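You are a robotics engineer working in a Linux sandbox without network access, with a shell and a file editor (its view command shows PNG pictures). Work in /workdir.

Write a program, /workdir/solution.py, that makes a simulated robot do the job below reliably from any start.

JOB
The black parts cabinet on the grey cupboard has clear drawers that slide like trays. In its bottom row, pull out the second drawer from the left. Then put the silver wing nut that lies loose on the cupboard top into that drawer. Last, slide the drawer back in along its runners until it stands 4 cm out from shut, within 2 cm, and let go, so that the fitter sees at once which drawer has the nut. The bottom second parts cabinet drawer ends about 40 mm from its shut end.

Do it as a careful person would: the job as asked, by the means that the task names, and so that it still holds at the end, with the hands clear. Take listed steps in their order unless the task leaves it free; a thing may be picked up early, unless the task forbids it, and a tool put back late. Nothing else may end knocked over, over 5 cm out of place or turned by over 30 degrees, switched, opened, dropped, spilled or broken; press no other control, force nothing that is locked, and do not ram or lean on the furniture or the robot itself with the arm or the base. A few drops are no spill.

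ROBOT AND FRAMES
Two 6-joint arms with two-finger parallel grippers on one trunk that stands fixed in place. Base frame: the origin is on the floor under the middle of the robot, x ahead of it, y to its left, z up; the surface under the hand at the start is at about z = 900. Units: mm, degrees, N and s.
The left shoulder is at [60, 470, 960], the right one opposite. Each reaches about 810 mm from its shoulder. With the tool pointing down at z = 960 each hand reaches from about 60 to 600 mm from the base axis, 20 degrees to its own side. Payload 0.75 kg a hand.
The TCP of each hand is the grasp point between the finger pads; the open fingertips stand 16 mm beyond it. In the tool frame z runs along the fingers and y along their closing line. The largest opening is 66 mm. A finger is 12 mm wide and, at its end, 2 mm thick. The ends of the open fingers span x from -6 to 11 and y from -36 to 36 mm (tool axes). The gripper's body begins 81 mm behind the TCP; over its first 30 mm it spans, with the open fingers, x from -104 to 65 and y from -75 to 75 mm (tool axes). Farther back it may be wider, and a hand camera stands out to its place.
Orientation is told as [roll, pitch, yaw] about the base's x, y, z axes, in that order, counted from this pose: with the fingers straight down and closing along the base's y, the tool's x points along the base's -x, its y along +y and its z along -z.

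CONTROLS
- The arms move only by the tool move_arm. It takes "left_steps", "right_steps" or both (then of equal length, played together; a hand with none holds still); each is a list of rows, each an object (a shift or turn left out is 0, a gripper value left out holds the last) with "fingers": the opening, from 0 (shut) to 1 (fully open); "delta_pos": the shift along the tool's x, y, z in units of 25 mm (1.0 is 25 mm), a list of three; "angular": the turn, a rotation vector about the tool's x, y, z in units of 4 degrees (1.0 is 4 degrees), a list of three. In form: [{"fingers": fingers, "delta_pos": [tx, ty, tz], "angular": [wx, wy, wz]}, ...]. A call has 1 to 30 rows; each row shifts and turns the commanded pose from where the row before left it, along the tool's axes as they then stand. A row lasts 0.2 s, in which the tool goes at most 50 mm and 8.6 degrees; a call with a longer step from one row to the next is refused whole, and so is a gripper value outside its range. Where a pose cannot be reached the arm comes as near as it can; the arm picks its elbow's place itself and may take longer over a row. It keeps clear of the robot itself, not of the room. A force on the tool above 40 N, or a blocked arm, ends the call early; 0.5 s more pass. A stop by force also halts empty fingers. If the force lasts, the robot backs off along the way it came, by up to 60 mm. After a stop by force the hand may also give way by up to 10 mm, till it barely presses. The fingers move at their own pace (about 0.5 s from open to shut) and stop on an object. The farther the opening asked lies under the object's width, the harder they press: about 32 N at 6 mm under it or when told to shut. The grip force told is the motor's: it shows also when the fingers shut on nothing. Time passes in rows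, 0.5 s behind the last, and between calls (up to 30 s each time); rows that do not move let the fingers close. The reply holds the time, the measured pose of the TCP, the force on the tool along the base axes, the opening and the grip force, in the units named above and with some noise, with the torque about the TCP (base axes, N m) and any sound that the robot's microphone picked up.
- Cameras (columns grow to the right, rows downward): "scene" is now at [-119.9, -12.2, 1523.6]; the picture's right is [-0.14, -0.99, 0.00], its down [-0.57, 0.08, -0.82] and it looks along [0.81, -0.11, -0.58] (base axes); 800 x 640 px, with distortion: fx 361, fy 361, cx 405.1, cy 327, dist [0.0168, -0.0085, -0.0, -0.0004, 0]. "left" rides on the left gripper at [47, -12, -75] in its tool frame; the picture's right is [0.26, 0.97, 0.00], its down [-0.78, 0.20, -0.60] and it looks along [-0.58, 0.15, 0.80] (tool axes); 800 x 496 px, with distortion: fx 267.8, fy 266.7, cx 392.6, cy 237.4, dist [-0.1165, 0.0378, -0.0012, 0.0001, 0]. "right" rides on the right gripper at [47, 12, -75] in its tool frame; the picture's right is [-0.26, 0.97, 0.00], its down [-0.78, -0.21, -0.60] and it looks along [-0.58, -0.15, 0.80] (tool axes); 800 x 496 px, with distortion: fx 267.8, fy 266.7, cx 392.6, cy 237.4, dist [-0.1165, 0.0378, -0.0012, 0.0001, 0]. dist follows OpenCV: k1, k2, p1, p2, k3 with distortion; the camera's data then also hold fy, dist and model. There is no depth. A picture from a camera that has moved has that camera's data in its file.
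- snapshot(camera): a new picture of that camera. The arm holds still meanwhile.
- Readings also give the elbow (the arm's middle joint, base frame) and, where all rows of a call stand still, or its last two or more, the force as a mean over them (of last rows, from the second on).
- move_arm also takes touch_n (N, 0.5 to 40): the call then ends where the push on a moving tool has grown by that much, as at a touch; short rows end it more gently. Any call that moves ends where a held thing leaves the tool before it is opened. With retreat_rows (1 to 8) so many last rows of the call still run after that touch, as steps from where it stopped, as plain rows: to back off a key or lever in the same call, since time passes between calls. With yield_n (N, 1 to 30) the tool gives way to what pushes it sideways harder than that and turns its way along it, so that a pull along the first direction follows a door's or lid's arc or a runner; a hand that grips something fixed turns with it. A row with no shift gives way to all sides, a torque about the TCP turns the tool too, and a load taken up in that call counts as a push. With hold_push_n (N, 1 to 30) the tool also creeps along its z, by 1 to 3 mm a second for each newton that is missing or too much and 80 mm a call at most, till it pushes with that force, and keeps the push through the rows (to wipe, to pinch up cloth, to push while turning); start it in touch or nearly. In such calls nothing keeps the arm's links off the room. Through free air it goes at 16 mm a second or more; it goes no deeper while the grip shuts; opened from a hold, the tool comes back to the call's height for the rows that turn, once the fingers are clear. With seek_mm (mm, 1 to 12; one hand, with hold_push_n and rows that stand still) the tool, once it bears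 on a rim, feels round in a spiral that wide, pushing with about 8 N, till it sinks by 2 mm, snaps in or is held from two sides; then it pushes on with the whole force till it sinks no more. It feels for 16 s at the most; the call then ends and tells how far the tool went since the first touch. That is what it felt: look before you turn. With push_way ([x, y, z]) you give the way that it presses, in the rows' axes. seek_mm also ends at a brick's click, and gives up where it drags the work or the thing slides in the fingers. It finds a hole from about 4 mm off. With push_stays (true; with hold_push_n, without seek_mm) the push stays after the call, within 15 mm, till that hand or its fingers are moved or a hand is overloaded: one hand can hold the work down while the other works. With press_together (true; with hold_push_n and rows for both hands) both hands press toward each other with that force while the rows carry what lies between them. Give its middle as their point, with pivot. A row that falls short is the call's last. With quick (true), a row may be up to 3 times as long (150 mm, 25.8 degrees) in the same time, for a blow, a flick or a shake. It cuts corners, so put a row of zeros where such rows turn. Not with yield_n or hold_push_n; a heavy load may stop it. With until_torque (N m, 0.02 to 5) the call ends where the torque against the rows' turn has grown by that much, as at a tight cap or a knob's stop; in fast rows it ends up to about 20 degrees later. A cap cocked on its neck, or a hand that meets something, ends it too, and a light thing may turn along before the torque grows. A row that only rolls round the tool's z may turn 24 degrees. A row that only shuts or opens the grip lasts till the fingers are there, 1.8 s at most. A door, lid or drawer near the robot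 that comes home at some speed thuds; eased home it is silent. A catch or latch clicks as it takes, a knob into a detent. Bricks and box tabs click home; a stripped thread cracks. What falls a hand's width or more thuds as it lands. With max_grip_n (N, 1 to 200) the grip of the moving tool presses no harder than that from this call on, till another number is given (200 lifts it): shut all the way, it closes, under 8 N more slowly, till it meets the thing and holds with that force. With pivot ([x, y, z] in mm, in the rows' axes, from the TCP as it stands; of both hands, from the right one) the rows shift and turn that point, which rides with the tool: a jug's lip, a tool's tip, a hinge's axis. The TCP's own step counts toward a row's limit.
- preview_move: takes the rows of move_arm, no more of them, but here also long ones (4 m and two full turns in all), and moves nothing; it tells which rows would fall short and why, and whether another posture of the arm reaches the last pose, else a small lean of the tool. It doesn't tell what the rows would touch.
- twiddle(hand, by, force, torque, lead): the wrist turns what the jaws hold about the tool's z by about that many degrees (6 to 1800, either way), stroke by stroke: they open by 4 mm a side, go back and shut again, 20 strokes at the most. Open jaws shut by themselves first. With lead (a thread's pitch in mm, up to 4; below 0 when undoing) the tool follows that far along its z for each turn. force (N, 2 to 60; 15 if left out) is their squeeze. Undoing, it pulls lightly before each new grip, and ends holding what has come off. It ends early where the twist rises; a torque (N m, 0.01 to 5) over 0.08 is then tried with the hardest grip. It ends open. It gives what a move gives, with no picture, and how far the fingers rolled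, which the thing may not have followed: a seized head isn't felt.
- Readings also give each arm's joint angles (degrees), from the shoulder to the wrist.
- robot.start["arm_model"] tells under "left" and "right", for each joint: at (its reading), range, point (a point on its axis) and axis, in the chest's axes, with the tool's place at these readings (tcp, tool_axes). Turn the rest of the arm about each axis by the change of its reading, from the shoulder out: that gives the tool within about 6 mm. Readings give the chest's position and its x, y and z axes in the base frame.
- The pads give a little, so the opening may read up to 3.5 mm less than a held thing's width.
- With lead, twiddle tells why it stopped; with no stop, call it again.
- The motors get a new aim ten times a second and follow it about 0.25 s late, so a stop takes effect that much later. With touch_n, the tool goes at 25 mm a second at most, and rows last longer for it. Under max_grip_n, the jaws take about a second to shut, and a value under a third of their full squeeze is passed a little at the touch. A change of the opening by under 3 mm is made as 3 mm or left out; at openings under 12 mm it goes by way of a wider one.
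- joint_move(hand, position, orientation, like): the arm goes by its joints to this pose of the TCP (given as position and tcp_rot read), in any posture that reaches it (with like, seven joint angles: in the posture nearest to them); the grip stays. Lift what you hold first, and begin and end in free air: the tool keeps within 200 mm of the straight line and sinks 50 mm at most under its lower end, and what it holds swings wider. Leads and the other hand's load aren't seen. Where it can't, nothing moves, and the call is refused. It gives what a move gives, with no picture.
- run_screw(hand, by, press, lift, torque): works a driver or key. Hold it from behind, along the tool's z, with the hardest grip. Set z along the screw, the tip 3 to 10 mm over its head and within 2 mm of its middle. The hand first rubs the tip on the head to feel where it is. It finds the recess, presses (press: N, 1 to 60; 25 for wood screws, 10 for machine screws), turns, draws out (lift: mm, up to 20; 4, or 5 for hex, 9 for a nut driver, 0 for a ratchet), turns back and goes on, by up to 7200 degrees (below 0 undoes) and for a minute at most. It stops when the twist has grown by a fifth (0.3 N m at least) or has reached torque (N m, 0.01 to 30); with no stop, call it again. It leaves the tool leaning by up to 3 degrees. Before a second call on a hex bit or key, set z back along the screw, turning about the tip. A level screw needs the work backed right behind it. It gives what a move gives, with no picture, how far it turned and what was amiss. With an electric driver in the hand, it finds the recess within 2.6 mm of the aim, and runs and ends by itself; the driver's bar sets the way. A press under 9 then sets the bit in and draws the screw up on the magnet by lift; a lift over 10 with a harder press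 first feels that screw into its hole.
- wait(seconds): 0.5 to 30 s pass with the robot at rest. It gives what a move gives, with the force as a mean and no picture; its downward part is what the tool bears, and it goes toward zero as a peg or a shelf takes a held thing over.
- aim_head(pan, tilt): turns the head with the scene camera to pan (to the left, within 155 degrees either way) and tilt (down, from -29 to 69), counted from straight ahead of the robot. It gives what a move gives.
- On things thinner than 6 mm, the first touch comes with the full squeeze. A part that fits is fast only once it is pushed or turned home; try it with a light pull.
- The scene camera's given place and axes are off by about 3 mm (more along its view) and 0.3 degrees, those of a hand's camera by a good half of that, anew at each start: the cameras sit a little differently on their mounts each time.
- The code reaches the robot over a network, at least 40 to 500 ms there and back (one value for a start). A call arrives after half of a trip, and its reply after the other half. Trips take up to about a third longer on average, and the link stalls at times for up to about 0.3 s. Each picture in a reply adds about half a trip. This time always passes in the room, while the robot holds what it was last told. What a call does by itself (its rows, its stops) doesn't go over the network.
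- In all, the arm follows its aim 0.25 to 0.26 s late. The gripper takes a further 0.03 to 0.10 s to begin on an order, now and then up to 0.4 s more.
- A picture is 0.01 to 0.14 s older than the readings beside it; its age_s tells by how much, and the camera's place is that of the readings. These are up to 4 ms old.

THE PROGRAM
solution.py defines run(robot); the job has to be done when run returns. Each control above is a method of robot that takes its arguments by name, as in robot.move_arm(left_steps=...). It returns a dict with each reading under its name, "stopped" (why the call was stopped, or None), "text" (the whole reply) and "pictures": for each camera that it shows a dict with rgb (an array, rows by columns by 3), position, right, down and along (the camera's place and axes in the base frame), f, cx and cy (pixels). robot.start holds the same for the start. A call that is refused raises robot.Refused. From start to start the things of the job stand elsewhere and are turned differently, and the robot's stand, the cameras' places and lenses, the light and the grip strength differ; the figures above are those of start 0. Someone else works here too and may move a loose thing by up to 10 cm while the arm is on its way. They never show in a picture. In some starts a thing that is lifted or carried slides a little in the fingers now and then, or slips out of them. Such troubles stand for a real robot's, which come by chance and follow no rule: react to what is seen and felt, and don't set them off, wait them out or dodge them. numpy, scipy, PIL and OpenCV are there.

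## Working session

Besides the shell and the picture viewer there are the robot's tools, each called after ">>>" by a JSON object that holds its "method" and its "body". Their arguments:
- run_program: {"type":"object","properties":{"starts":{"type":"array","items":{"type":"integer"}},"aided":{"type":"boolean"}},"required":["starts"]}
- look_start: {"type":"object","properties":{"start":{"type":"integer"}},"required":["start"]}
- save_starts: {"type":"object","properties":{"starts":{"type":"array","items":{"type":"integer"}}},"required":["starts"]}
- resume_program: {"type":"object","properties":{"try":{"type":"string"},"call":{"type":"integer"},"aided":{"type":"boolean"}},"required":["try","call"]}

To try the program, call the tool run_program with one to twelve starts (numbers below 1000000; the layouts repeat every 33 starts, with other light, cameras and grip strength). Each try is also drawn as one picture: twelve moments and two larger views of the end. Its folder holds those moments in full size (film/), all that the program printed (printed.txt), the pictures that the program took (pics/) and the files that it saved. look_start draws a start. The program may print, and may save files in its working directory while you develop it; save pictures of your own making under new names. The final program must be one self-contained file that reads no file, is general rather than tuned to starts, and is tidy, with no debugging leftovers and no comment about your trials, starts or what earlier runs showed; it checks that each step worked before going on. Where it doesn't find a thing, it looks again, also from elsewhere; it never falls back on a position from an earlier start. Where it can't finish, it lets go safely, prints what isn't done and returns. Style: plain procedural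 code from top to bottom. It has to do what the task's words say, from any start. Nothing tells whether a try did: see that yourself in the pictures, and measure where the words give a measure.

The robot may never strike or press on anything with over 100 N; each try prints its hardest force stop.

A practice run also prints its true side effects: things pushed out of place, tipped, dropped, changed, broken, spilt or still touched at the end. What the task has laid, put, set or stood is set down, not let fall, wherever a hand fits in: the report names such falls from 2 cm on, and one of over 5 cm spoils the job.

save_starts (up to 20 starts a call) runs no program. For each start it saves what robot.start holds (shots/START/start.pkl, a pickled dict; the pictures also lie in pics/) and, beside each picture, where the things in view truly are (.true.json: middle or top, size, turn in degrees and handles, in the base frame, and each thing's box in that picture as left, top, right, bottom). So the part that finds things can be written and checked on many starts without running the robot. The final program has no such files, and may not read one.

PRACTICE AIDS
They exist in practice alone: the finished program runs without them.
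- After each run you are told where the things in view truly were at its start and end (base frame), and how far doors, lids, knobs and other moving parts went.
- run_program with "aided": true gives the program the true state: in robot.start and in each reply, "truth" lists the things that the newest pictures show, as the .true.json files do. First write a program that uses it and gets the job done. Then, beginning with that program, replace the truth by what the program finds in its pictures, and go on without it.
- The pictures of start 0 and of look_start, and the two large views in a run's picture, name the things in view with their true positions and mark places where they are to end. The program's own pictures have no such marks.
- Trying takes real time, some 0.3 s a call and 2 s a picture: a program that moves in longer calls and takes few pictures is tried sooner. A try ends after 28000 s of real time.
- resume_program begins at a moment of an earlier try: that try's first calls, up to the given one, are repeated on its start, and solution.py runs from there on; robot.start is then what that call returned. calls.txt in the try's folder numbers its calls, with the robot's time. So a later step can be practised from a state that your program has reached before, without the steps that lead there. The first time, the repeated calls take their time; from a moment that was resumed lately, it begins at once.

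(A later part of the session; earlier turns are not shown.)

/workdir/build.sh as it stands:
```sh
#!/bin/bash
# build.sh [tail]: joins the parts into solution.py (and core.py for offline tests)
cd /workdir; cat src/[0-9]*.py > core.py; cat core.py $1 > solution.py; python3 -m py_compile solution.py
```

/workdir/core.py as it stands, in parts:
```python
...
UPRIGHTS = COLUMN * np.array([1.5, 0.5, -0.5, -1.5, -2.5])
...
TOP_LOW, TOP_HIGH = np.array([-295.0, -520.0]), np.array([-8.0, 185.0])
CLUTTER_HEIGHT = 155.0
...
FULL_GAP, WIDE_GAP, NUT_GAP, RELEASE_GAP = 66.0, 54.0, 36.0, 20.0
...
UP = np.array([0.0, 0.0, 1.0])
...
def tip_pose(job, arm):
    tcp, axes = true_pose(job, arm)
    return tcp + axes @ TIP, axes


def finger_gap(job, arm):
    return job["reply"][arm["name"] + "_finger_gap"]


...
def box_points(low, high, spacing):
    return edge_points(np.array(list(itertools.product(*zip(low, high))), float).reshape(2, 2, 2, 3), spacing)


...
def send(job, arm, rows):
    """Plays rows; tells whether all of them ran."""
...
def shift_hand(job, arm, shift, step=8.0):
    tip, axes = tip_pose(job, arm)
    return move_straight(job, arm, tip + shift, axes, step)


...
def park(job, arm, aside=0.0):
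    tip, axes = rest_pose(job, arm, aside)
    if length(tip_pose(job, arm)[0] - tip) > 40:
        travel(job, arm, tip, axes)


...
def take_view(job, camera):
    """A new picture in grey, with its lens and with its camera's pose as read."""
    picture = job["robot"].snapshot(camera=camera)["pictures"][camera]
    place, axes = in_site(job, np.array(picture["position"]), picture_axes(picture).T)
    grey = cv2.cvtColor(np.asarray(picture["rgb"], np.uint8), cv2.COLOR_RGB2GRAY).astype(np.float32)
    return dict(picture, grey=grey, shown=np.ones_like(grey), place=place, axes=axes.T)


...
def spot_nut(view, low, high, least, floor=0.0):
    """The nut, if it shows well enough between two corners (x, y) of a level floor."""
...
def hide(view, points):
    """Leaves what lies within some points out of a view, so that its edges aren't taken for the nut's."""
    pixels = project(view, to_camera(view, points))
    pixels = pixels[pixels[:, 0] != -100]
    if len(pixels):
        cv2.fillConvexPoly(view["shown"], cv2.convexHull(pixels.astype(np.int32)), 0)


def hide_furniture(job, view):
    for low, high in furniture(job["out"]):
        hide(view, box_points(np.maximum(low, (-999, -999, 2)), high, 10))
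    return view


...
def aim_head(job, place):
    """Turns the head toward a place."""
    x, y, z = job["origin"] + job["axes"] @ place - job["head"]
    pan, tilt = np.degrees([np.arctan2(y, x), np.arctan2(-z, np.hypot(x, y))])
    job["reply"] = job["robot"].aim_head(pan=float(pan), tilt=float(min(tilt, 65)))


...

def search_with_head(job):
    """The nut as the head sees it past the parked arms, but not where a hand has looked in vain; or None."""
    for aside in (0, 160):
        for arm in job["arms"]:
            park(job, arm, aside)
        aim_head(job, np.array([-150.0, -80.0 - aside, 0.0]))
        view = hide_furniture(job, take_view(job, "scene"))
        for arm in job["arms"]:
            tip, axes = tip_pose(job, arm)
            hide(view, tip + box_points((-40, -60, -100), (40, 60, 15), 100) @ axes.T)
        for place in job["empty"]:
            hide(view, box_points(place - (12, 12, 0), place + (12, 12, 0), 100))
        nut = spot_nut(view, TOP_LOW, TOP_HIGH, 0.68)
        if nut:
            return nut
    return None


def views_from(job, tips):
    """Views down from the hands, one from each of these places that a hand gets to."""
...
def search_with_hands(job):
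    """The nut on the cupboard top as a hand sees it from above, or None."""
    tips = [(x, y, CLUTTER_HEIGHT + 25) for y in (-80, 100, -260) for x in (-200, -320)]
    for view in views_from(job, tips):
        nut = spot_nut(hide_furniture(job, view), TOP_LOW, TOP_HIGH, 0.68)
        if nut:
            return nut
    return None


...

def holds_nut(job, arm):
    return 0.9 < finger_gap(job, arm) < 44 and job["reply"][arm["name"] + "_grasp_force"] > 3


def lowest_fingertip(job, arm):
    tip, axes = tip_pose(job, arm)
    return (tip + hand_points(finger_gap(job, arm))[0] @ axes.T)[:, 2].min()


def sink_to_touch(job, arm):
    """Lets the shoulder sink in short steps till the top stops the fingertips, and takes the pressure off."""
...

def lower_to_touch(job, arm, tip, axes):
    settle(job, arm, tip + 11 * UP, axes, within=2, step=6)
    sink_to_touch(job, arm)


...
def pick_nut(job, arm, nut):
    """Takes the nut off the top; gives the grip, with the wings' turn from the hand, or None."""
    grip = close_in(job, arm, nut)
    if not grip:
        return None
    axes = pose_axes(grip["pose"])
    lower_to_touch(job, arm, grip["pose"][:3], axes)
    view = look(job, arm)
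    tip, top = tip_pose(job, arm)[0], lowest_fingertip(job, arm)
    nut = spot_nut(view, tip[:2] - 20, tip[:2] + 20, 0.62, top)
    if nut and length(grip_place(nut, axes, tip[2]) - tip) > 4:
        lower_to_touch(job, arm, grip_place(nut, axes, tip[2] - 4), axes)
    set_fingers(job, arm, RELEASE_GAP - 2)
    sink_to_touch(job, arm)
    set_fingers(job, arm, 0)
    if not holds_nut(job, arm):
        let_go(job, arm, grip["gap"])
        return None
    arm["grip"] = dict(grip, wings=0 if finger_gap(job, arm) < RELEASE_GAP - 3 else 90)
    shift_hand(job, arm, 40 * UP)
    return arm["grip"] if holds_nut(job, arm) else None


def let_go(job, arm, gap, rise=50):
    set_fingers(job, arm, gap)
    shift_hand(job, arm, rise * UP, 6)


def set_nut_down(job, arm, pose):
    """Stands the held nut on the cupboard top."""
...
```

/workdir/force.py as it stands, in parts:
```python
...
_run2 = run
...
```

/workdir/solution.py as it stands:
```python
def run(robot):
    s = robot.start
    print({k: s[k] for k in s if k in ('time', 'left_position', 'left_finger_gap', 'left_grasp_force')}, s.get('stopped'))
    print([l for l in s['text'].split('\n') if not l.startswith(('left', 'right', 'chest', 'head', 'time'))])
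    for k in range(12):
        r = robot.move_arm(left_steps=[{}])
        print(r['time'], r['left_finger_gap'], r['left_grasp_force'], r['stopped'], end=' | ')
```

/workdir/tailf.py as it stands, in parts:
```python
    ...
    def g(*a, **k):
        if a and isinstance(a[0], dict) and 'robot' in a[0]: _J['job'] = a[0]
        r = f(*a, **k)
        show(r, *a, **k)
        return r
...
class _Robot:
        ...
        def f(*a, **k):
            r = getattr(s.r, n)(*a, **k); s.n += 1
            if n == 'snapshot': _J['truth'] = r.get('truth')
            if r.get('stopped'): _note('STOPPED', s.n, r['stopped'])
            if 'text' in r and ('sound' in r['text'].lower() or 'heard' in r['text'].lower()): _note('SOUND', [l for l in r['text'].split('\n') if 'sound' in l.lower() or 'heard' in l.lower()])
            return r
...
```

```bash
cd /workdir && python3 - <<'EOF'
p='src/70_job.py'
s=open(p).read()

s=s.replace('''def search_with_head(job):
    """The nut as the head sees it past the parked arms, but not where a hand has looked in vain; or None."""
    for aside in (0, 160):
        for arm in job["arms"]:
            park(job, arm, aside)
        aim_head(job, np.array([-150.0, -80.0 - aside, 0.0]))
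        view = hide_furniture(job, take_view(job, "scene"))
        for arm in job["arms"]:
            tip, axes = tip_pose(job, arm)
            hide(view, tip + box_points((-40, -60, -100), (40, 60, 15), 100) @ axes.T)
        for place in job["empty"]:
            hide(view, box_points(place - (12, 12, 0), place + (12, 12, 0), 100))
        nut = spot_nut(view, TOP_LOW, TOP_HIGH, 0.68)
        if nut:
''','''def search_top(job, view, rightmost):
    """The nut on the cupboard top, but not where a hand has looked closely in vain; or None."""
    for place in job["empty"]:
        hide(view, box_points(place - (12, 12, 0), place + (12, 12, 0), 100))
    return spot_nut(hide_furniture(job, view), (TOP_LOW[0], rightmost), TOP_HIGH, 0.68)


def search_with_head(job):
    """The nut as the head sees it past the parked arms, or None."""
    for aside in (0, 160):
        for arm in job["arms"]:
            park(job, arm, aside)
        aim_head(job, np.array([-150.0, -80.0 - aside, 0.0]))
        view = take_view(job, "scene")
        for arm in job["arms"]:
            tip, axes = tip_pose(job, arm)
            hide(view, tip + box_points((-40, -60, -100), (40, 60, 15), 100) @ axes.T)
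        nut = search_top(job, view, TOP_LOW[1])
        if nut:
''')

s=s.replace('''    """The nut on the cupboard top as a hand sees it from above, or None."""
    tips = [(x, y, CLUTTER_HEIGHT + 25) for y in (-80, 100, -260) for x in (-200, -320)]
    for view in views_from(job, tips):
        nut = spot_nut(hide_furniture(job, view), TOP_LOW, TOP_HIGH, 0.68)
''','''    """The nut before the cabinet as a hand sees it from above, or None."""
    tips = [(x, y, CLUTTER_HEIGHT + 25) for y in (-80, 100, -260) for x in (-200, -320)]
    for view in views_from(job, tips):
        nut = search_top(job, view, UPRIGHTS[-1] - 50)
''')

s=s.replace('''def holds_nut(job, arm):
    return 0.9 < finger_gap(job, arm) < 44 and job["reply"][arm["name"] + "_grasp_force"] > 3
''','''def holds_nut(job, arm):
    """Whether the fingers press on something of the nut's size; a slack grip gets a moment to take hold again."""
    for _ in range(3):
        if not 0.9 < finger_gap(job, arm) < 44:
            return False
        if job["reply"][arm["name"] + "_grasp_force"] > 3:
            return True
        send(job, arm, [{}, {}])
    return False
''')

s=s.replace('''    arm["grip"] = dict(grip, wings=0 if finger_gap(job, arm) < RELEASE_GAP - 3 else 90)
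    shift_hand(job, arm, 40 * UP)
    return arm["grip"] if holds_nut(job, arm) else None
''','''    width = finger_gap(job, arm)
    arm["grip"] = dict(grip, wings=0 if width < RELEASE_GAP - 3 else 90)
    shift_hand(job, arm, 40 * UP)
    if holds_nut(job, arm) and finger_gap(job, arm) > width / 2:
        return arm["grip"]
    set_nut_down(job, arm, grip["pose"])
    return None
''')
s=s.replace('''    """Takes the nut off the top; gives the grip, with the wings' turn from the hand, or None."""''',
'''    """Takes the nut off the top; gives the grip, with the wings' turn from the hand, or None if it doesn't hold."""''')

s=s.replace('''        lower_to_touch(job, arm, tip, axes)
        let_go(job, arm, arm["grip"]["gap"])
''','''        lower_to_touch(job, arm, tip, axes)
    let_go(job, arm, arm["grip"]["gap"])
''')
open(p,'w').write(s)
EOF
./build.sh dev.py; diff final_v2.py core.py; cat dev.py; cat brief.sh; cat force.py | head -80
```

```text
809a810,816
> def search_top(job, view, rightmost):
>     """The nut on the cupboard top, but not where a hand has looked closely in vain; or None."""
>     for place in job["empty"]:
>         hide(view, box_points(place - (12, 12, 0), place + (12, 12, 0), 100))
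>     return spot_nut(hide_furniture(job, view), (TOP_LOW[0], rightmost), TOP_HIGH, 0.68)
> 
> 
811c818
<     """The nut as the head sees it past the parked arms, but not where a hand has looked in vain; or None."""
---
>     """The nut as the head sees it past the parked arms, or None."""
816c823
<         view = hide_furniture(job, take_view(job, "scene"))
---
>         view = take_view(job, "scene")
820,822c827
<         for place in job["empty"]:
<             hide(view, box_points(place - (12, 12, 0), place + (12, 12, 0), 100))
<         nut = spot_nut(view, TOP_LOW, TOP_HIGH, 0.68)
---
>         nut = search_top(job, view, TOP_LOW[1])
839c844
<     """The nut on the cupboard top as a hand sees it from above, or None."""
---
>     """The nut before the cabinet as a hand sees it from above, or None."""
842c847
<         nut = spot_nut(hide_furniture(job, view), TOP_LOW, TOP_HIGH, 0.68)
---
>         nut = search_top(job, view, UPRIGHTS[-1] - 50)
862c867,874
<     return 0.9 < finger_gap(job, arm) < 44 and job["reply"][arm["name"] + "_grasp_force"] > 3
---
>     """Whether the fingers press on something of the nut's size; a slack grip gets a moment to take hold again."""
>     for _ in range(3):
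>         if not 0.9 < finger_gap(job, arm) < 44:
>             return False
>         if job["reply"][arm["name"] + "_grasp_force"] > 3:
>             return True
>         send(job, arm, [{}, {}])
>     return False
925c937
<     """Takes the nut off the top; gives the grip, with the wings' turn from the hand, or None."""
---
>     """Takes the nut off the top; gives the grip, with the wings' turn from the hand, or None if it doesn't hold."""
942c954,955
<     arm["grip"] = dict(grip, wings=0 if finger_gap(job, arm) < RELEASE_GAP - 3 else 90)
---
>     width = finger_gap(job, arm)
>     arm["grip"] = dict(grip, wings=0 if width < RELEASE_GAP - 3 else 90)
944c957,960
<     return arm["grip"] if holds_nut(job, arm) else None
---
>     if holds_nut(job, arm) and finger_gap(job, arm) > width / 2:
>         return arm["grip"]
>     set_nut_down(job, arm, grip["pose"])
>     return None
959c975
<         let_go(job, arm, arm["grip"]["gap"])
---
>     let_go(job, arm, arm["grip"]["gap"])


# ---- development wrapper
import pickle as _pk, sys as _sys, io as _io
np.set_printoptions(precision=1, suppress=True, linewidth=200)
_LOG, _NOTES, _J = [], [], {}
def _note(*a):
    b = _io.StringIO(); print(f"[{_J['job']['reply']['time']:.0f}]" if 'job' in _J else '', *a, file=b); _NOTES.append(b.getvalue())
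def _wrap(name, show):
    f = globals()[name]
    def g(*a, **k):
        if a and isinstance(a[0], dict) and 'robot' in a[0]: _J['job'] = a[0]
        r = f(*a, **k)
        show(r, *a, **k)
        return r
    globals()[name] = g
def _v(view, tag):
    j = _J['job']
    _LOG.append((tag, {k: (v.astype(np.uint8) if k == 'shown' else v) for k, v in view.items() if k != 'grey'}, dict(out=j['out'], origin=j['origin'], axes=j['axes'], time=j['reply']['time'], truth=_J.get('truth'))))
    return len(_LOG) - 1
def _truth():
    t = _J.get('truth') or []
    o = _J['job']['origin']
    r = ''
    for a in t:
        if a['name'] == 'wing nut': r += f" Tnut {np.array(a['centre']) - o} y{a['yaw']} t{a['tilt']}"
        if a['name'] == 'bottom second parts cabinet drawer': r += f" Tout {a['now']}"
    return r
class _Robot:
    def __init__(s, r): s.r = r; s.start = r.start; s.Refused = r.Refused; s.n = 0
    def __getattr__(s, n):
        def f(*a, **k):
            r = getattr(s.r, n)(*a, **k); s.n += 1
            if n == 'snapshot': _J['truth'] = r.get('truth')
            if r.get('stopped'): _note('STOPPED', s.n, r['stopped'])
            if 'text' in r and ('sound' in r['text'].lower() or 'heard' in r['text'].lower()): _note('SOUND', [l for l in r['text'].split('\n') if 'sound' in l.lower() or 'heard' in l.lower()])
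            return r
        return f
_rpy = lambda axes: Rotation.from_matrix(axes @ POINT_DOWN).as_euler('xyz', degrees=True).round()
_wrap('look', lambda r, job, arm: _note('look', _v(r, arm['name']), arm['name'][0], 'tip', tip_pose(job, arm)[0], 'gap', finger_gap(job, arm), _truth()))
_wrap('take_view', lambda r, job, c: c == 'scene' and _note('scene', _v(r, 'scene'), _truth()))
_wrap('move_straight', lambda r, job, arm, tip, *a, **k: _note('   move', job['robot'].n, tip, 'miss', tip_pose(job, arm)[0] - tip, 'lead', arm['lead'][:3].round(), 'F', np.round(job['reply'][arm['name'] + '_ft_force'])))
_wrap('nudge', lambda r, job, arm, tip, *a, **k: _note('     nudge', job['robot'].n, 'miss', tip_pose(job, arm)[0] - tip, 'lead', arm['lead'][:3].round(), 'F', np.round(job['reply'][arm['name'] + '_ft_force'])))
_FOL, _follow = [], follow
def follow(job, arm, path, gap=None):
    q0, l0 = read_joints(job, arm), arm['lead'].copy()
    r = _follow(job, arm, path, gap)
    if _sys._getframe(1).f_code.co_name == 'sink_to_touch': _note('     sink', lowest_fingertip(job, arm).round(1), np.round(job['reply'][arm['name'] + '_ft_force']))
    _FOL.append(dict(arm=arm['name'], by=_sys._getframe(1).f_code.co_name, n=job['robot'].n, q0=q0, l0=l0, path=np.array(path), q1=read_joints(job, arm), l1=arm['lead'].copy(), ran=r, gap=finger_gap(job, arm)))
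    return r
_wrap('travel', lambda r, job, arm, tip, axes, *a, **k: _note(' travel', job['robot'].n, arm['name'][0], tip, _rpy(axes), 'miss', tip_pose(job, arm)[0] - tip, 'q', read_joints(job, arm).round()))
_wrap('set_fingers', lambda r, job, arm, gap: _note(' fingers', gap, '->', r, job['reply'][arm['name'] + '_grasp_force'], 'tip', tip_pose(job, arm)[0]))
_wrap('find_cabinet', lambda r, job: _note('CABINET', job['origin'], np.degrees(np.arcsin(job['axes'][1, 0])).round(2)))
_wrap('slide_drawer', lambda r, job, goal: _note('SLID', goal, round(job['out'], 1)))
_wrap('spot_nut', lambda r, *a, **k: _note(' nut', r and (round(float(r['score']), 2), r['place'], r['yaw'])))
_wrap('sink_to_touch', lambda r, job, arm: _note('TOUCH', tip_pose(job, arm)[0], 'corner', lowest_fingertip(job, arm).round(1)))
_wrap('hindrance', lambda r, job, nut: _note(' hindrance', round(r, 1)))
_wrap('pick_nut', lambda r, *a: _note('PICKED', r and (r['pose'], r['gap'], round(r['cost'], 1))))
_wrap('set_nut_down', lambda r, job, arm, pose: _note('ASIDE', pose))
_wrap('ease_off', lambda r, job, arm, p: _note('     ease', tip_pose(job, arm)[0], np.round(job['reply'][arm['name'] + '_ft_force'])))
_wrap('lay_nut_in', lambda r, job, arm, pose: _note('LAID', r, pose))
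_run = run
def run(robot):
    try:
        _run(_Robot(robot))
    finally:
        _pk.dump(_LOG, open('log.pkl', 'wb')); _pk.dump(_FOL, open('fol.pkl', 'wb')); open('notes.txt', 'w').write(''.join(_NOTES))
#!/bin/bash
# brief.sh run...: the picks and lays of dev runs
for r in "$@"; do echo "== $r"; grep "TOUCH\|fingers 0\|fingers 18\|PICKED\|LAID\|STOPPED\|SOUND\|nut None\|fingers 20\|ASIDE" runs/$r/notes.txt | sed 's/np.float64//;s/array//;s/  */ /g' | cut -c1-75 | paste -sd'|' | sed 's/PICKED/\nPICKED/g'; done

# ---- forced scenarios
import pickle as _p2
_SCEN = __SCEN__
_run2 = run
def run(robot):
    key = round(robot.start['left_position'][1], 1), round(robot.start['right_position'][1], 1)
    scen = min(_SCEN, key=lambda s: abs(s[0][0] - key[0]) + abs(s[0][1] - key[1]))[1]
    print('scenario', scen)
    g = globals()
    if 'A' in scen:
        g['search_with_head'] = (lambda f: lambda job: (f(job), None)[1])(search_with_head)
    if 'S' in scen:
        cnt = []
        def sh(job, view, f=shows_nut_in_drawer):
            r = f(job, view); cnt.append(r); print('shows', r)
            return r and len(cnt) > 1
        g['shows_nut_in_drawer'] = sh
    if 'B' in scen:
        def plan_pick2(job, arm, nut, out, f=plan_pick):
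            if _J.get('picked'): return f(job, arm, nut, out)
            tip = (*nut["place"][:2], 2)
            boxes = furniture(out) + surroundings(tip[1])
            plan = cheapest((*tip, -15, -48, -180), (*tip, 15, 15, 180), lambda poses: (
                reach_cost(job, arm, poses) + room_cost(poses, WIDE_GAP, boxes, 22) + grip_cost(poses, nut["yaw"], WIDE_GAP) + 30 * (askew(poses[:, 5], nut['yaw']) < int(scen[1:3]))))
            return plan and dict(plan, gap=WIDE_GAP)
        g['plan_pick'] = plan_pick2
        def pn(job, arm, nut, f=pick_nut):
            r = f(job, arm, nut)
            if r: _J['picked'] = 1; print('picked', r, finger_gap(job, arm))
            return r
        g['pick_nut'] = pn
    if 'C' in scen:
        once = []
        def hind(job, nut, f=hindrance):
            if is_pulled_out(job) and not once:
                once.append(1); return 20
            if len(once) == 1:
                once.append(1); return 20
            return f(job, nut)
        g['hindrance'] = hind
    if 'D' in scen:
        def lay(job, arm, pose): raise GiveUp('forced')
        g['lay_nut_in'] = lay
    _run2(robot)
```

>>> {"method": "run_program", "body": {"starts": [205,222,17], "aided": true}}

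```text
start 205: the program ran to its end; ended at 250 s after 133 calls; force stops 0; side effects: none; picture: runs/021_start205/film.png
truly, at the start (base frame, mm): bottom second parts cabinet drawer middle [688.0, 68.0, 929.0], slid to 0.0 (shut 0.0, open 125.0); wing nut middle [509.0, -87.0, 910.0], turned -168.0 degrees; bottom second parts cabinet drawer inside top [690.0, 68.0, 912.0], turned -90.0 degrees; safety goggles middle [518.0, 530.0, 997.0], turned -100.0 degrees; top tool cabinet drawer middle [469.0, 700.0, 872.0], slid to 0.0 (shut 0.0, open 375.0); torch middle [518.0, 850.0, 982.0], turned -70.0 degrees; measuring jug middle [544.0, -350.0, 972.0], turned -70.0 degrees; washer middle [664.0, -126.0, 1132.0], turned -70.0 degrees; top right parts cabinet drawer middle [688.0, -126.0, 1148.0], slid to 0.0 (shut 0.0, open 125.0); second right parts cabinet drawer middle [688.0, -126.0, 1075.0], slid to 0.0 (shut 0.0, open 125.0); top third parts cabinet drawer middle [688.0, -29.0, 1148.0], slid to 0.0 (shut 0.0, open 125.0); second tool cabinet drawer middle [469.0, 700.0, 779.0], slid to 0.0 (shut 0.0, open 375.0); second third parts cabinet drawer middle [688.0, -29.0, 1075.0], slid to 0.0 (shut 0.0, open 125.0); washer middle [709.0, -123.0, 1132.0], turned -60.0 degrees; nut middle [665.0, 72.0, 1135.0], turned -74.0 degrees
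truly, at the end (base frame, mm): bottom second parts cabinet drawer middle [651.0, 68.0, 929.0], slid to 36.8 (shut 0.0, open 125.0); wing nut middle [651.0, 61.0, 921.0], turned 180.0 degrees; bottom second parts cabinet drawer inside top [653.0, 68.0, 912.0], turned -90.0 degrees; safety goggles middle [518.0, 530.0, 997.0], turned -100.0 degrees; measuring jug middle [544.0, -350.0, 972.0], turned -70.0 degrees; top tool cabinet drawer middle [469.0, 700.0, 872.0], slid to 0.0 (shut 0.0, open 375.0)
truly, parts that move: bottom second parts cabinet drawer slides from 0 (shut) to 125 (open) mm: 0 at the start, 0 to 124.6 on the way, 36.8 at the end; top tool cabinet drawer slides from 0 (shut) to 375 (open) mm: 0 at the start, 0 to 0 on the way, 0 at the end; top right parts cabinet drawer slides from 0 (shut) to 125 (open) mm: 0 at the start, 0 to 0 on the way, 0 at the end; second right parts cabinet drawer slides from 0 (shut) to 125 (open) mm: 0 at the start, 0 to 0 on the way, 0 at the end; top third parts cabinet drawer slides from 0 (shut) to 125 (open) mm: 0 at the start, 0 to 0 on the way, 0 at the end; second tool cabinet drawer slides from 0 (shut) to 375 (open) mm: 0 at the start, 0 to 0 on the way, 0 at the end; second third parts cabinet drawer slides from 0 (shut) to 125 (open) mm: 0 at the start, 0 to 0 on the way, 0 at the end; second second parts cabinet drawer slides from 0 (shut) to 125 (open) mm: 0 at the start, 0 to 0 on the way, 0 at the end
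Done: the wing nut is in the drawer, which stands 39 mm out.

start 222: the program ran to its end; ended at 180 s after 108 calls; force stops 0; side effects: none; picture: runs/021_start222/film.png
truly, at the start (base frame, mm): bottom second parts cabinet drawer middle [638.0, 18.0, 929.0], slid to 0.0 (shut 0.0, open 125.0); wing nut middle [419.0, -40.0, 910.0], turned 107.0 degrees; bottom second parts cabinet drawer inside top [640.0, 18.0, 912.0], turned -90.0 degrees; washer middle [614.0, -176.0, 1132.0], turned -70.0 degrees; washer middle [615.0, 112.0, 1132.0], turned -76.0 degrees; nut middle [615.0, 22.0, 1135.0], turned -74.0 degrees; top third parts cabinet drawer middle [638.0, -79.0, 1148.0], slid to 0.0 (shut 0.0, open 125.0); nut middle [615.0, 119.0, 1062.0], turned -57.0 degrees; second third parts cabinet drawer middle [638.0, -79.0, 1075.0], slid to 0.0 (shut 0.0, open 125.0); top right parts cabinet drawer middle [638.0, -176.0, 1148.0], slid to 0.0 (shut 0.0, open 125.0); top left parts cabinet drawer middle [638.0, 115.0, 1148.0], slid to 0.0 (shut 0.0, open 125.0); top second parts cabinet drawer middle [638.0, 18.0, 1148.0], slid to 0.0 (shut 0.0, open 125.0); second right parts cabinet drawer middle [638.0, -176.0, 1075.0], slid to 0.0 (shut 0.0, open 125.0); second left parts cabinet drawer middle [638.0, 115.0, 1075.0], slid to 0.0 (shut 0.0, open 125.0); second second parts cabinet drawer middle [638.0, 18.0, 1075.0], slid to 0.0 (shut 0.0, open 125.0); washer middle [659.0, -173.0, 1132.0], turned -60.0 degrees
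truly, at the end (base frame, mm): bottom second parts cabinet drawer middle [599.0, 18.0, 929.0], slid to 39.3 (shut 0.0, open 125.0); wing nut middle [600.0, 7.0, 921.0], turned 175.0 degrees; bottom second parts cabinet drawer inside top [600.0, 18.0, 912.0], turned -90.0 degrees; safety goggles middle [468.0, 480.0, 997.0], turned -100.0 degrees; measuring jug middle [495.0, -400.0, 972.0], turned -70.0 degrees; top tool cabinet drawer middle [419.0, 650.0, 872.0], slid to 0.0 (shut 0.0, open 375.0)
truly, parts that move: bottom second parts cabinet drawer slides from 0 (shut) to 125 (open) mm: 0 at the start, 0 to 124.8 on the way, 39.3 at the end; top third parts cabinet drawer slides from 0 (shut) to 125 (open) mm: 0 at the start, 0 to 0 on the way, 0 at the end; second third parts cabinet drawer slides from 0 (shut) to 125 (open) mm: 0 at the start, 0 to 0 on the way, 0 at the end; top right parts cabinet drawer slides from 0 (shut) to 125 (open) mm: 0 at the start, 0 to 0 on the way, 0 at the end; top left parts cabinet drawer slides from 0 (shut) to 125 (open) mm: 0 at the start, 0 to 0 on the way, 0 at the end; top second parts cabinet drawer slides from 0 (shut) to 125 (open) mm: 0 at the start, 0 to 0 on the way, 0 at the end; second right parts cabinet drawer slides from 0 (shut) to 125 (open) mm: 0 at the start, 0 to 0 on the way, 0 at the end; second left parts cabinet drawer slides from 0 (shut) to 125 (open) mm: 0 at the start, 0 to 0 on the way, 0 at the end
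Done: the wing nut is in the drawer, which stands 39 mm out.

start 17: the program ran to its end; ended at 131 s after 77 calls; force stops 0; side effects: none; picture: runs/021_start17/film.png
truly, at the start (base frame, mm): bottom second parts cabinet drawer middle [788.0, 169.0, 929.0], slid to 0.0 (shut 0.0, open 125.0); wing nut middle [500.0, 50.0, 910.0], turned -117.0 degrees; bottom second parts cabinet drawer inside top [790.0, 169.0, 912.0], turned -90.0 degrees; measuring jug middle [594.0, -250.0, 972.0], turned -70.0 degrees
truly, at the end (base frame, mm): bottom second parts cabinet drawer middle [751.0, 169.0, 929.0], slid to 36.9 (shut 0.0, open 125.0); wing nut middle [760.0, 157.0, 921.0], turned -3.0 degrees; bottom second parts cabinet drawer inside top [753.0, 169.0, 912.0], turned -90.0 degrees; safety goggles middle [618.0, 630.0, 997.0], turned -100.0 degrees
truly, parts that move: bottom second parts cabinet drawer slides from 0 (shut) to 125 (open) mm: 0 at the start, 0 to 124.8 on the way, 36.9 at the end; second left parts cabinet drawer slides from 0 (shut) to 125 (open) mm: 0 at the start, 0 to 0 on the way, 0 at the end; second second parts cabinet drawer slides from 0 (shut) to 125 (open) mm: 0 at the start, 0 to 0 on the way, 0 at the end; third left parts cabinet drawer slides from 0 (shut) to 125 (open) mm: 0 at the start, 0 to 0 on the way, 0 at the end; third second parts cabinet drawer slides from 0 (shut) to 125 (open) mm: 0 at the start, 0 to 0 on the way, 0 at the end; top left parts cabinet drawer slides from 0 (shut) to 125 (open) mm: 0 at the start, 0 to 0 on the way, 0 at the end; top second parts cabinet drawer slides from 0 (shut) to 125 (open) mm: 0 at the start, 0 to 0 on the way, 0 at the end; bottom left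 parts cabinet drawer slides from 0 (shut) to 125 (open) mm: 0 at the start, 0 to 0 on the way, 0 at the end
Done: the wing nut is in the drawer, which stands 39 mm out.
```

```bash
cd /workdir && ./brief.sh 021_start205 021_start222 021_start17; echo; grep -v "nudge\|sink\|ease" runs/021_start205/notes.txt | sed 's/np.float64//;s/array//;s/  */ /g' | cut -c1-170 | head -150
```

```text
== 021_start205
[67] nut None|[67] 
PICKED None|[102] TOUCH [ -44.1 -163.7 2.7] corner -1.2|[102] nut None|[105] fingers 18.0 -> 18.0 0.2 tip [ -44.3 -164.2 2.9]|[109] TOUCH [ -45.1 -164.7 2.8] corner -1.0|[111] fingers 0 -> 11.5 32.8 tip [ -44.8 -164.6 3.3]|[113] 
PICKED (([ -43.1, -163.1, 2. , -0.7, -39.9, 4.1]), 36.0, (4.4))|[127] TOUCH [-213.4 50.1 3.8] corner 0.2|[132] ASIDE [-212.3 51.2 2. -0.7 -39.9 49.5 1.5 -14.1 51.1]|[170] TOUCH [-211.9 55.3 9.6] corner 7.9|[181] TOUCH [-215.6 51.2 12.5] corner 10.5|[183] fingers 18.0 -> 18.0 0.1 tip [-215.5 51.1 12.6]|[187] TOUCH [-215.7 51.8 12.8] corner 10.9|[189] fingers 0 -> 11.5 33.0 tip [-215.3 51.5 13.3]|[191] 
PICKED (([-213.7, 55.8, 2. , -0.3, -15. , 52.9]), 36.0, (0.4))|[205] fingers 20.0 -> 20.4 0.0 tip [-55.1 -5.6 21.5]|[211] LAID True [-53.7 -6.3 22.4 -5.6 -34.2 0.8]
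== 021_start222
[33] TOUCH [-145. -56.8 5.1] corner 2.6|[35] fingers 18.0 -> 18.0 0.0 tip [-144.9 -57. 5.5]|[39] TOUCH [-145.4 -57.7 2.6] corner 0.2|[40] fingers 0 -> 11.4 32.6 tip [-145.5 -58.2 3.1]|[42] 
PICKED (([-145.1, -59.6, 2. , 0.1, -27.2, -74.1]), 36.0, (1.4))|[55] TOUCH [-209.5 89.1 4. ] corner 1.3|[60] ASIDE [-208.1 86. 2. 0.1 -27.2 -7. 2.3 -11.2 -5.5]|[120] TOUCH [-207.9 92.9 2.3] corner -0.0|[122] fingers 18.0 -> 18.0 0.1 tip [-207.8 92.6 2.8]|[126] TOUCH [-207.9 92.5 2.2] corner 0.2|[127] fingers 0 -> 11.7 33.1 tip [-207.8 92.5 2.3]|[129] 
PICKED (([-205.3, 90. , 2. , 1.5, -15.6, -4.6]), 36.0, (0.1))|[144] fingers 20.0 -> 19.6 0.1 tip [-53.5 -11.3 21.6]|[150] LAID True [-54.1 -10.8 20.8 -9.7 -33.5 0.7]
== 021_start17
[61] TOUCH [-213.6 -128.1 14.8] corner 11.0|[71] TOUCH [-215.2 -111.3 9.6] corner 6.3|[72] fingers 18.0 -> 18.1 0.0 tip [-214.3 -111.4 14.5]|[76] TOUCH [-214. -112. 12.] corner 9.0|[78] fingers 0 -> 1.9 32.6 tip [-213.9 -113.1 16.8]|[80] 
PICKED (([-213.5, -129. , 2. , 3.2, -31.6, -106.1]), 36.0, (4.3))|[95] fingers 20.0 -> 19.7 0.0 tip [-51.7 -9.6 22.3]|[100] LAID True [-54.5 -9. 21.9 -7.6 -34.1 0.1]

[2] move 1 [ 259.8 469.9 1155. ] miss [-1.5 0.7 -3.7] lead [-1. 1. -1.] F [ -8. 1. -12.]
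[6] move 2 [ 259.8 -470.1 1155. ] miss [ 0. 3.8 -0.1] lead [-1. -1. -0.] F [10. 1. 11.]
[7] scene 0 Tout 0.0 Tnut [509. -87. 910.] y-168.0 t0
[7] CABINET [606.5 65.5 899.1] -0.22
[12] scene 1 Tout 0.0 Tnut [ -97.5 -152.5 10.9] y-168.0 t0
[12] nut (0.87, ([-107.6, -155.9, 5. ]), 12)
[12] hindrance 0.0
[21] travel 7 l [-210. 50. 150.] [ 0. -45. -23.] miss [2.4 2.6 2. ] q [-55. -79. 89. 33. 44. -48.]
[21] look 2 l tip [-215.9 39.9 158.4] gap 66.0 Tout 0.0 Tnut [ -97.5 -152.5 10.9] y-168.0 t0
[25] travel 9 l [-60. 0. 63.5] [ 0. -58. 0.] miss [-1.8 -1.4 -2.2] q [-51. -44. 62. 59. 50. -86.]
[25] look 3 l tip [-64.3 2.6 61. ] gap 66.0 Tout 0.0 Tnut [ -97.5 -152.5 10.9] y-168.0 t0
[27] move 11 [-34. 0. 43.5] miss [ 0.6 0.5 -0.2] lead [ 1. 1. -1.] F [-10. 10. 2.]
[27] look 4 l tip [-33.6 0.8 42.7] gap 66.0 Tout 0.0 Tnut [ -97.5 -152.5 10.9] y-168.0 t0
[30] move 13 [-16. 0. 43.5] miss [ 0.9 0.5 -1. ] lead [ 1. 1. -1.] F [-17. 16. 1.]
[32] fingers 40.0 -> 55.2 33.2 tip [-9.7 0.5 42.8]
[37] move 16 [-135. 0.5 42.8] miss [1.8 1.7 1. ] lead [-1. -1. 1.] F [ 12. -16. -3.]
[37] look 5 l tip [-134.5 1.7 45.5] gap 55.2 Tout 124.3 Tnut [ -97.5 -152.5 10.9] y-168.0 t0
[39] fingers 66.0 -> 66.0 0.0 tip [-135.8 1.3 45.7]
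[41] move 19 [-170.8 1.3 57.7] miss [-0.1 -2.5 -0.9] lead [-1. -1. 1.] F [ 10. -16. -5.]
[41] SLID 125.0 124.5
[48] travel 20 l [-348.3 403.1 255.9] [0. 0. 0.] miss [-2.9 -1.3 1.1] q [ 2. -103. 82. -2. 112. -1.]
[49] scene 6 Tout 124.6 Tnut [ -97.5 -152.5 10.9] y-168.0 t0
[49] nut (0.87, ([-107.6, -155.9, 5. ]), 12)
[49] hindrance 0.0
[59] travel 23 r [-210. -150. 150.] [ 0. -45. 25.] miss [-1.5 -2.7 -2.2] q [ 58. -74. 84. -33. 46. 49.]
[59] look 7 r tip [-212.4 -165.1 138. ] gap 66.0 Tout 124.6 Tnut [ -97.5 -152.5 10.9] y-168.0 t0
[64] travel 25 r [-107.6 -155.9 62. ] [ 0. -19. 12.] miss [ 1.9 0.5 -2. ] q [ 45. -42. 42. -12. 72. 34.]
[64] look 8 r tip [-107.5 -155.7 59.5] gap 36.0 Tout 124.6 Tnut [ -97.5 -152.5 10.9] y-168.0 t0
[64] nut (0.79, ([-108. , -154.1, 5. ]), 12)
[67] move 27 [-106.1 -153.7 28. ] miss [ 0.9 -0.6 1.1] lead [1. 1. 1.] F [2. 3. 7.]
[67] look 9 r tip [-105.3 -154.3 29.1] gap 36.0 Tout 124.6 Tnut [ -33.5 -160.5 10.9] y-171.0 t0
[67] nut None
[67] PICKED None
[74] travel 29 r [-344.7 -536.9 255.9] [0. 0. 0.] miss [-1.8 1.7 -1. ] q [ 2. -105. 82. -2. 110. 1.]
[76] scene 10 Tout 124.6 Tnut [ -33.5 -160.5 10.9] y-171.0 t0
[76] nut (0.83, ([ -46.3, -163.3, 5. ]), 12)
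[76] hindrance 0.0
[90] travel 32 r [ -46.3 -163.3 62. ] [ -1. -40. 4.] miss [ 0.7 -3.2 -4.1] q [ 46. -44. 52. -34. 52. 54.]
[90] look 11 r tip [ -44. -168.6 58.8] gap 36.0 Tout 124.6 Tnut [ -33.5 -160.5 10.9] y-171.0 t0
[90] nut (0.77, ([ -45.8, -163.3, 5. ]), 12)
[92] move 34 [ -41.9 -163.1 28. ] miss [-0.9 0.9 -0.6] lead [1. 1. 1.] F [4. 4. 6.]
[92] look 12 r tip [ -42.8 -162.2 27.4] gap 36.0 Tout 124.6 Tnut [ -33.5 -160.5 10.9] y-171.0 t0
[92] nut (0.82, ([ -46.9, -163.3, 5. ]), 6)
[95] move 36 [ -43.1 -163.1 13. ] miss [0.9 0.9 0.8] lead [1. 1. 1.] F [2. 2. 6.]
[102] TOUCH [ -44.1 -163.7 2.7] corner -1.2
[102] look 13 r tip [ -44.1 -163.7 2.7] gap 36.0 Tout 124.6 Tnut [ -33.5 -160.5 10.9] y-171.0 t0
[102] nut None
[105] fingers 18.0 -> 18.0 0.2 tip [ -44.3 -164.2 2.9]
[109] TOUCH [ -45.1 -164.7 2.8] corner -1.0
[111] fingers 0 -> 11.5 32.8 tip [ -44.8 -164.6 3.3]
[113] move 51 [ -44.8 -164.6 43.3] miss [ 1.3 1.1 -2.5] lead [ 0. -1. -1.] F [ 0. 1. -10.]
[113] PICKED (([ -43.1, -163.1, 2. , -0.7, -39.9, 4.1]), 36.0, (4.4))
[118] travel 52 r [-212.3 51.2 42. ] [ -1. -40. 50.] miss [ 1.7 -1.1 0.6] q [ 65. -35. 40. -16. 45. 21.]
[118] look 14 r tip [-210.6 50.1 42.6] gap 11.5 Tout 124.6 Tnut [-200.5 58.5 51.9] y-129.0 t2
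[121] move 54 [-212.3 51.2 13. ] miss [-0.2 0.8 1. ] lead [1. 1. 1.] F [2. 5. 7.]
[127] TOUCH [-213.4 50.1 3.8] corner 0.2
[129] fingers 36.0 -> 36.5 0.0 tip [-212.9 50.1 4.4]
[132] move 62 [-212.9 50.1 54.4] miss [-0.1 0.7 2.4] lead [ 0. -1. -1.] F [-2. -3. -8.]
[132] ASIDE [-212.3 51.2 2. -0.7 -39.9 49.5 1.5 -14.1 51.1]
[140] travel 64 r [-344.7 -536.9 255.9] [0. 0. 0.] miss [-1.1 -1.4 -0.4] q [ 1. -105. 82. -1. 110. 1.]
[141] scene 15 Tout 124.6 Tnut [-202.5 57.5 10.9] y-129.0 t0
[141] nut (0.79, ([-212.7, 54.8, 5. ]), 54)
[141] hindrance 0.0
[152] travel 67 l [-212.7 54.8 62. ] [ -0. -15. 53.] miss [3.7 2.3 0.8] q [ -50. -50. 55. 14. 89. -106.]
[152] look 16 l tip [-209. 57.2 62.8] gap 36.0 Tout 124.6 Tnut [-202.5 57.5 10.9] y-129.0 t0
[152] nut (0.79, ([-216.9, 52.4, 5. ]), 48)
[155] move 69 [-215.9 53.6 28. ] miss [-2. 0.5 2.5] lead [-1. 1. 1.] F [ 4. -4. 7.]
[157] look 17 l tip [-216.3 54.6 26.9] gap 36.0 Tout 124.6 Tnut [-202.5 57.5 10.9] y-129.0 t0
[157] nut (0.8, ([-214.7, 54.6, 5. ]), 48)
[159] move 73 [-213.7 55.8 13. ] miss [ 1.3 -2. 1.6] lead [1. 1. 1.] F [ 2. -4. 8.]
[170] TOUCH [-211.9 55.3 9.6] corner 7.9
[170] look 18 l tip [-211.9 55.3 9.6] gap 36.0 Tout 124.6 Tnut [-202.5 57.5 10.9] y-129.0 t0
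[170] nut (0.81, ([-216.4, 47.7, 12.9]), 54)
[172] move 85 [-215.4 48.9 16.6] miss [-3.1 -0.6 -3.5] lead [-1. -1. -1.] F [ 0. 1. -8.]
[181] TOUCH [-215.6 51.2 12.5] corner 10.5
[183] fingers 18.0 -> 18.0 0.1 tip [-215.5 51.1 12.6]
[187] TOUCH [-215.7 51.8 12.8] corner 10.9
[189] fingers 0 -> 11.5 33.0 tip [-215.3 51.5 13.3]
[191] move 100 [-215.3 51.5 53.3] miss [-0.6 -0. -6.3] lead [-0. -1. -1.] F [-0. 2. -8.]
[191] PICKED (([-213.7, 55.8, 2. , -0.3, -15. , 52.9]), 36.0, (0.4))
[196] travel 101 l [-65.7 -6.3 103.5] [ -6. -34. 1.] miss [-0. -1. -1.9] q [-45. -39. 34. 20. 68. -50.]
[196] look 19 l tip [-60.7 -4.7 96.5] gap 11.5 Tout 124.6 Tnut [-53.5 -1.5 100.9] y178.0 t19
[198] move 103 [-53.7 -6.3 84.4] miss [ 1.2 -0.8 0.1] lead [ 1. 1. -1.] F [-22. 20. -6.]
[198] look 20 l tip [-52.7 -7.3 84.4] gap 11.5 Tout 124.6 Tnut [-44.5 -6.5 86.9] y179.0 t18
[201] move 105 [-53.7 -6.3 52.4] miss [0.2 0.1 1. ] lead [ 1. -1. 1.] F [ 17. -18. 3.]
[201] look 21 l tip [-52.9 -5.8 53.1] gap 11.5 Tout 124.6 Tnut [-45.5 -3.5 55.9] y179.0 t17
[204] move 107 [-53.7 -6.3 22.4] miss [-0.9 0.5 1. ] lead [-1. 1. 1.] F [ 5. -4. 7.]
[205] fingers 20.0 -> 20.4 0.0 tip [-55.1 -5.6 21.5]
[209] move 109 [-53.7 -6.3 102.4] miss [-0.1 0.2 0.7] lead [-1. 1. -1.] F [-23. 24. -9.]
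[211] fingers 66.0 -> 66.0 0.3 tip [-54.2 -7.4 103. ]
[211] LAID True [-53.7 -6.3 22.4 -5.6 -34.2 0.8]
[211] look 22 l tip [-54.8 -7.9 101.7] gap 66.0 Tout 124.6 Tnut [-43.5 -4.5 21.9] y180.0 t0
[211] nut (0.75, ([-55.1, -7.3, 17. ]), 0)
[215] travel 112 l [-184.5 0. 63.5] [ 0. -58. 0.] miss [-0.8 2.4 1. ] q [ -63. -56. 82. 65. 57. -103.]
[215] look 23 l tip [-182.9 5.7 68.8] gap 66.0 Tout 124.6 Tnut [-43.5 -4.5 21.9] y180.0 t0
[218] move 114 [-158.5 0. 43.5] miss [-0.5 1.5 -1.8] lead [ 1. 1. -1.] F [-10. 14. 2.]
[219] look 24 l tip [-158. -0.3 44.8] gap 66.0 Tout 124.6 Tnut [-43.5 -4.5 21.9] y180.0 t0
[222] move 117 [-140.5 0. 43.5] miss [ 0.5 -1.3 0.9] lead [ 1. 1. -1.] F [-10. 13. 0.]
[225] fingers 40.0 -> 55.4 33.0 tip [-131.4 3.4 44.3]
[229] move 121 [-50. 3.4 44.3] miss [-3.3 -0.4 -0.1] lead [ 1. 1. -1.] F [-15. 17. 0.]
[229] look 25 l tip [-54.9 2.1 43.6] gap 55.4 Tout 43.6 Tnut [37.5 -4.5 21.9] y180.0 t0
[231] move 123 [-50. 2.1 43.6] miss [ 1.5 0. -0.3] lead [ 1. 1. -1.] F [-15. 19. -0.]
[231] look 26 l tip [-48.7 2.1 42.9] gap 55.4 Tout 37.1 Tnut [43.5 -4.5 21.9] y180.0 t0
[233] fingers 66.0 -> 66.0 0.0 tip [-48.7 0.5 42.4]
[235] move 126 [-83.7 0.5 54.4] miss [-2. -2. 0.] lead [-1. -1. 1.] F [ 15. -17. -3.]
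[235] SLID 40.0 38.7
[237] fingers 66.0 -> 66.0 0.1 tip [-86.5 -1.3 54.9]
[245] travel 129 l [-348.3 403.1 255.9] [0. 0. 0.] miss [-1.3 -1.2 -0.4] q [ 2. -104. 82. -3. 111. 0.]
[250] fingers 66.0 -> 66.0 0.1 tip [-350.7 -537.9 256.1]
```

```bash
cd /workdir && cat mkforce.py; ls shots | head -50; ls runs | tail -30
```

```text
import sys, pickle
sc = []
for a in sys.argv[1:]:
    s, k = a.split(':')
    st = pickle.load(open(f'shots/{s}/start.pkl', 'rb'))
    sc.append(((st['left_position'][1], st['right_position'][1]), k))
print(sc)
open('tailf.py', 'w').write(open('dev.py').read() + open('force.py').read().replace('__SCEN__', repr(sc)))
0
1
10
11
12
13
14
15
16
17
18
19
2
20
21
22
23
24
25
26
27
28
29
3
30
31
32
33
34
35
36
37
38
39
4
5
6
7
8
9
014_start122
014_start124
014_start125
014_start128
014_start130
015_start113
015_start119
015_start128
015_start130
015_start53
015_start86
016_start199
016_start201
016_start205
016_start208
016_start213
016_start215
016_start218
016_start222
016_start225
016_start227
016_start228
016_start230
017_start222
018_start222
019_start222
020_start205
021_start17
021_start205
021_start222
```

```bash
cd /workdir && python3 - <<'EOF'
s=open('force.py').read()
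s=s.replace("    _run2(robot)","""    if 'E' in scen:
        onceE = []
        def sh2(job, arm, shift, step=8.0, f=shift_hand):
            r = f(job, arm, shift, step)
            if _sys._getframe(1).f_code.co_name == 'pick_nut' and not onceE:
                onceE.append(1); print('faked slide')
                job['reply'] = dict(job['reply'], **{arm['name'] + '_finger_gap': 3.1, arm['name'] + '_grasp_force': 33.0})
            return r
        g['shift_hand'] = sh2
    if 'F' in scen:
        def fo(job, arm, path, gap=None, f=follow):
            r = f(job, arm, path, gap)
            if 1 < finger_gap(job, arm) < 14:
                job['reply'] = dict(job['reply'], **{arm['name'] + '_grasp_force': 0.5})
            return r
        g['follow'] = fo
    _run2(robot)""")
open('force.py','w').write(s)
EOF
python3 mkforce.py 7:E 24:F 20:A 9:EA && ./build.sh tailf.py
```

```text
[((666.1, -108.4), 'E'), ((94.5, -134.0), 'F'), ((470.2, -436.7), 'A'), ((95.9, -126.1), 'EA')]
```

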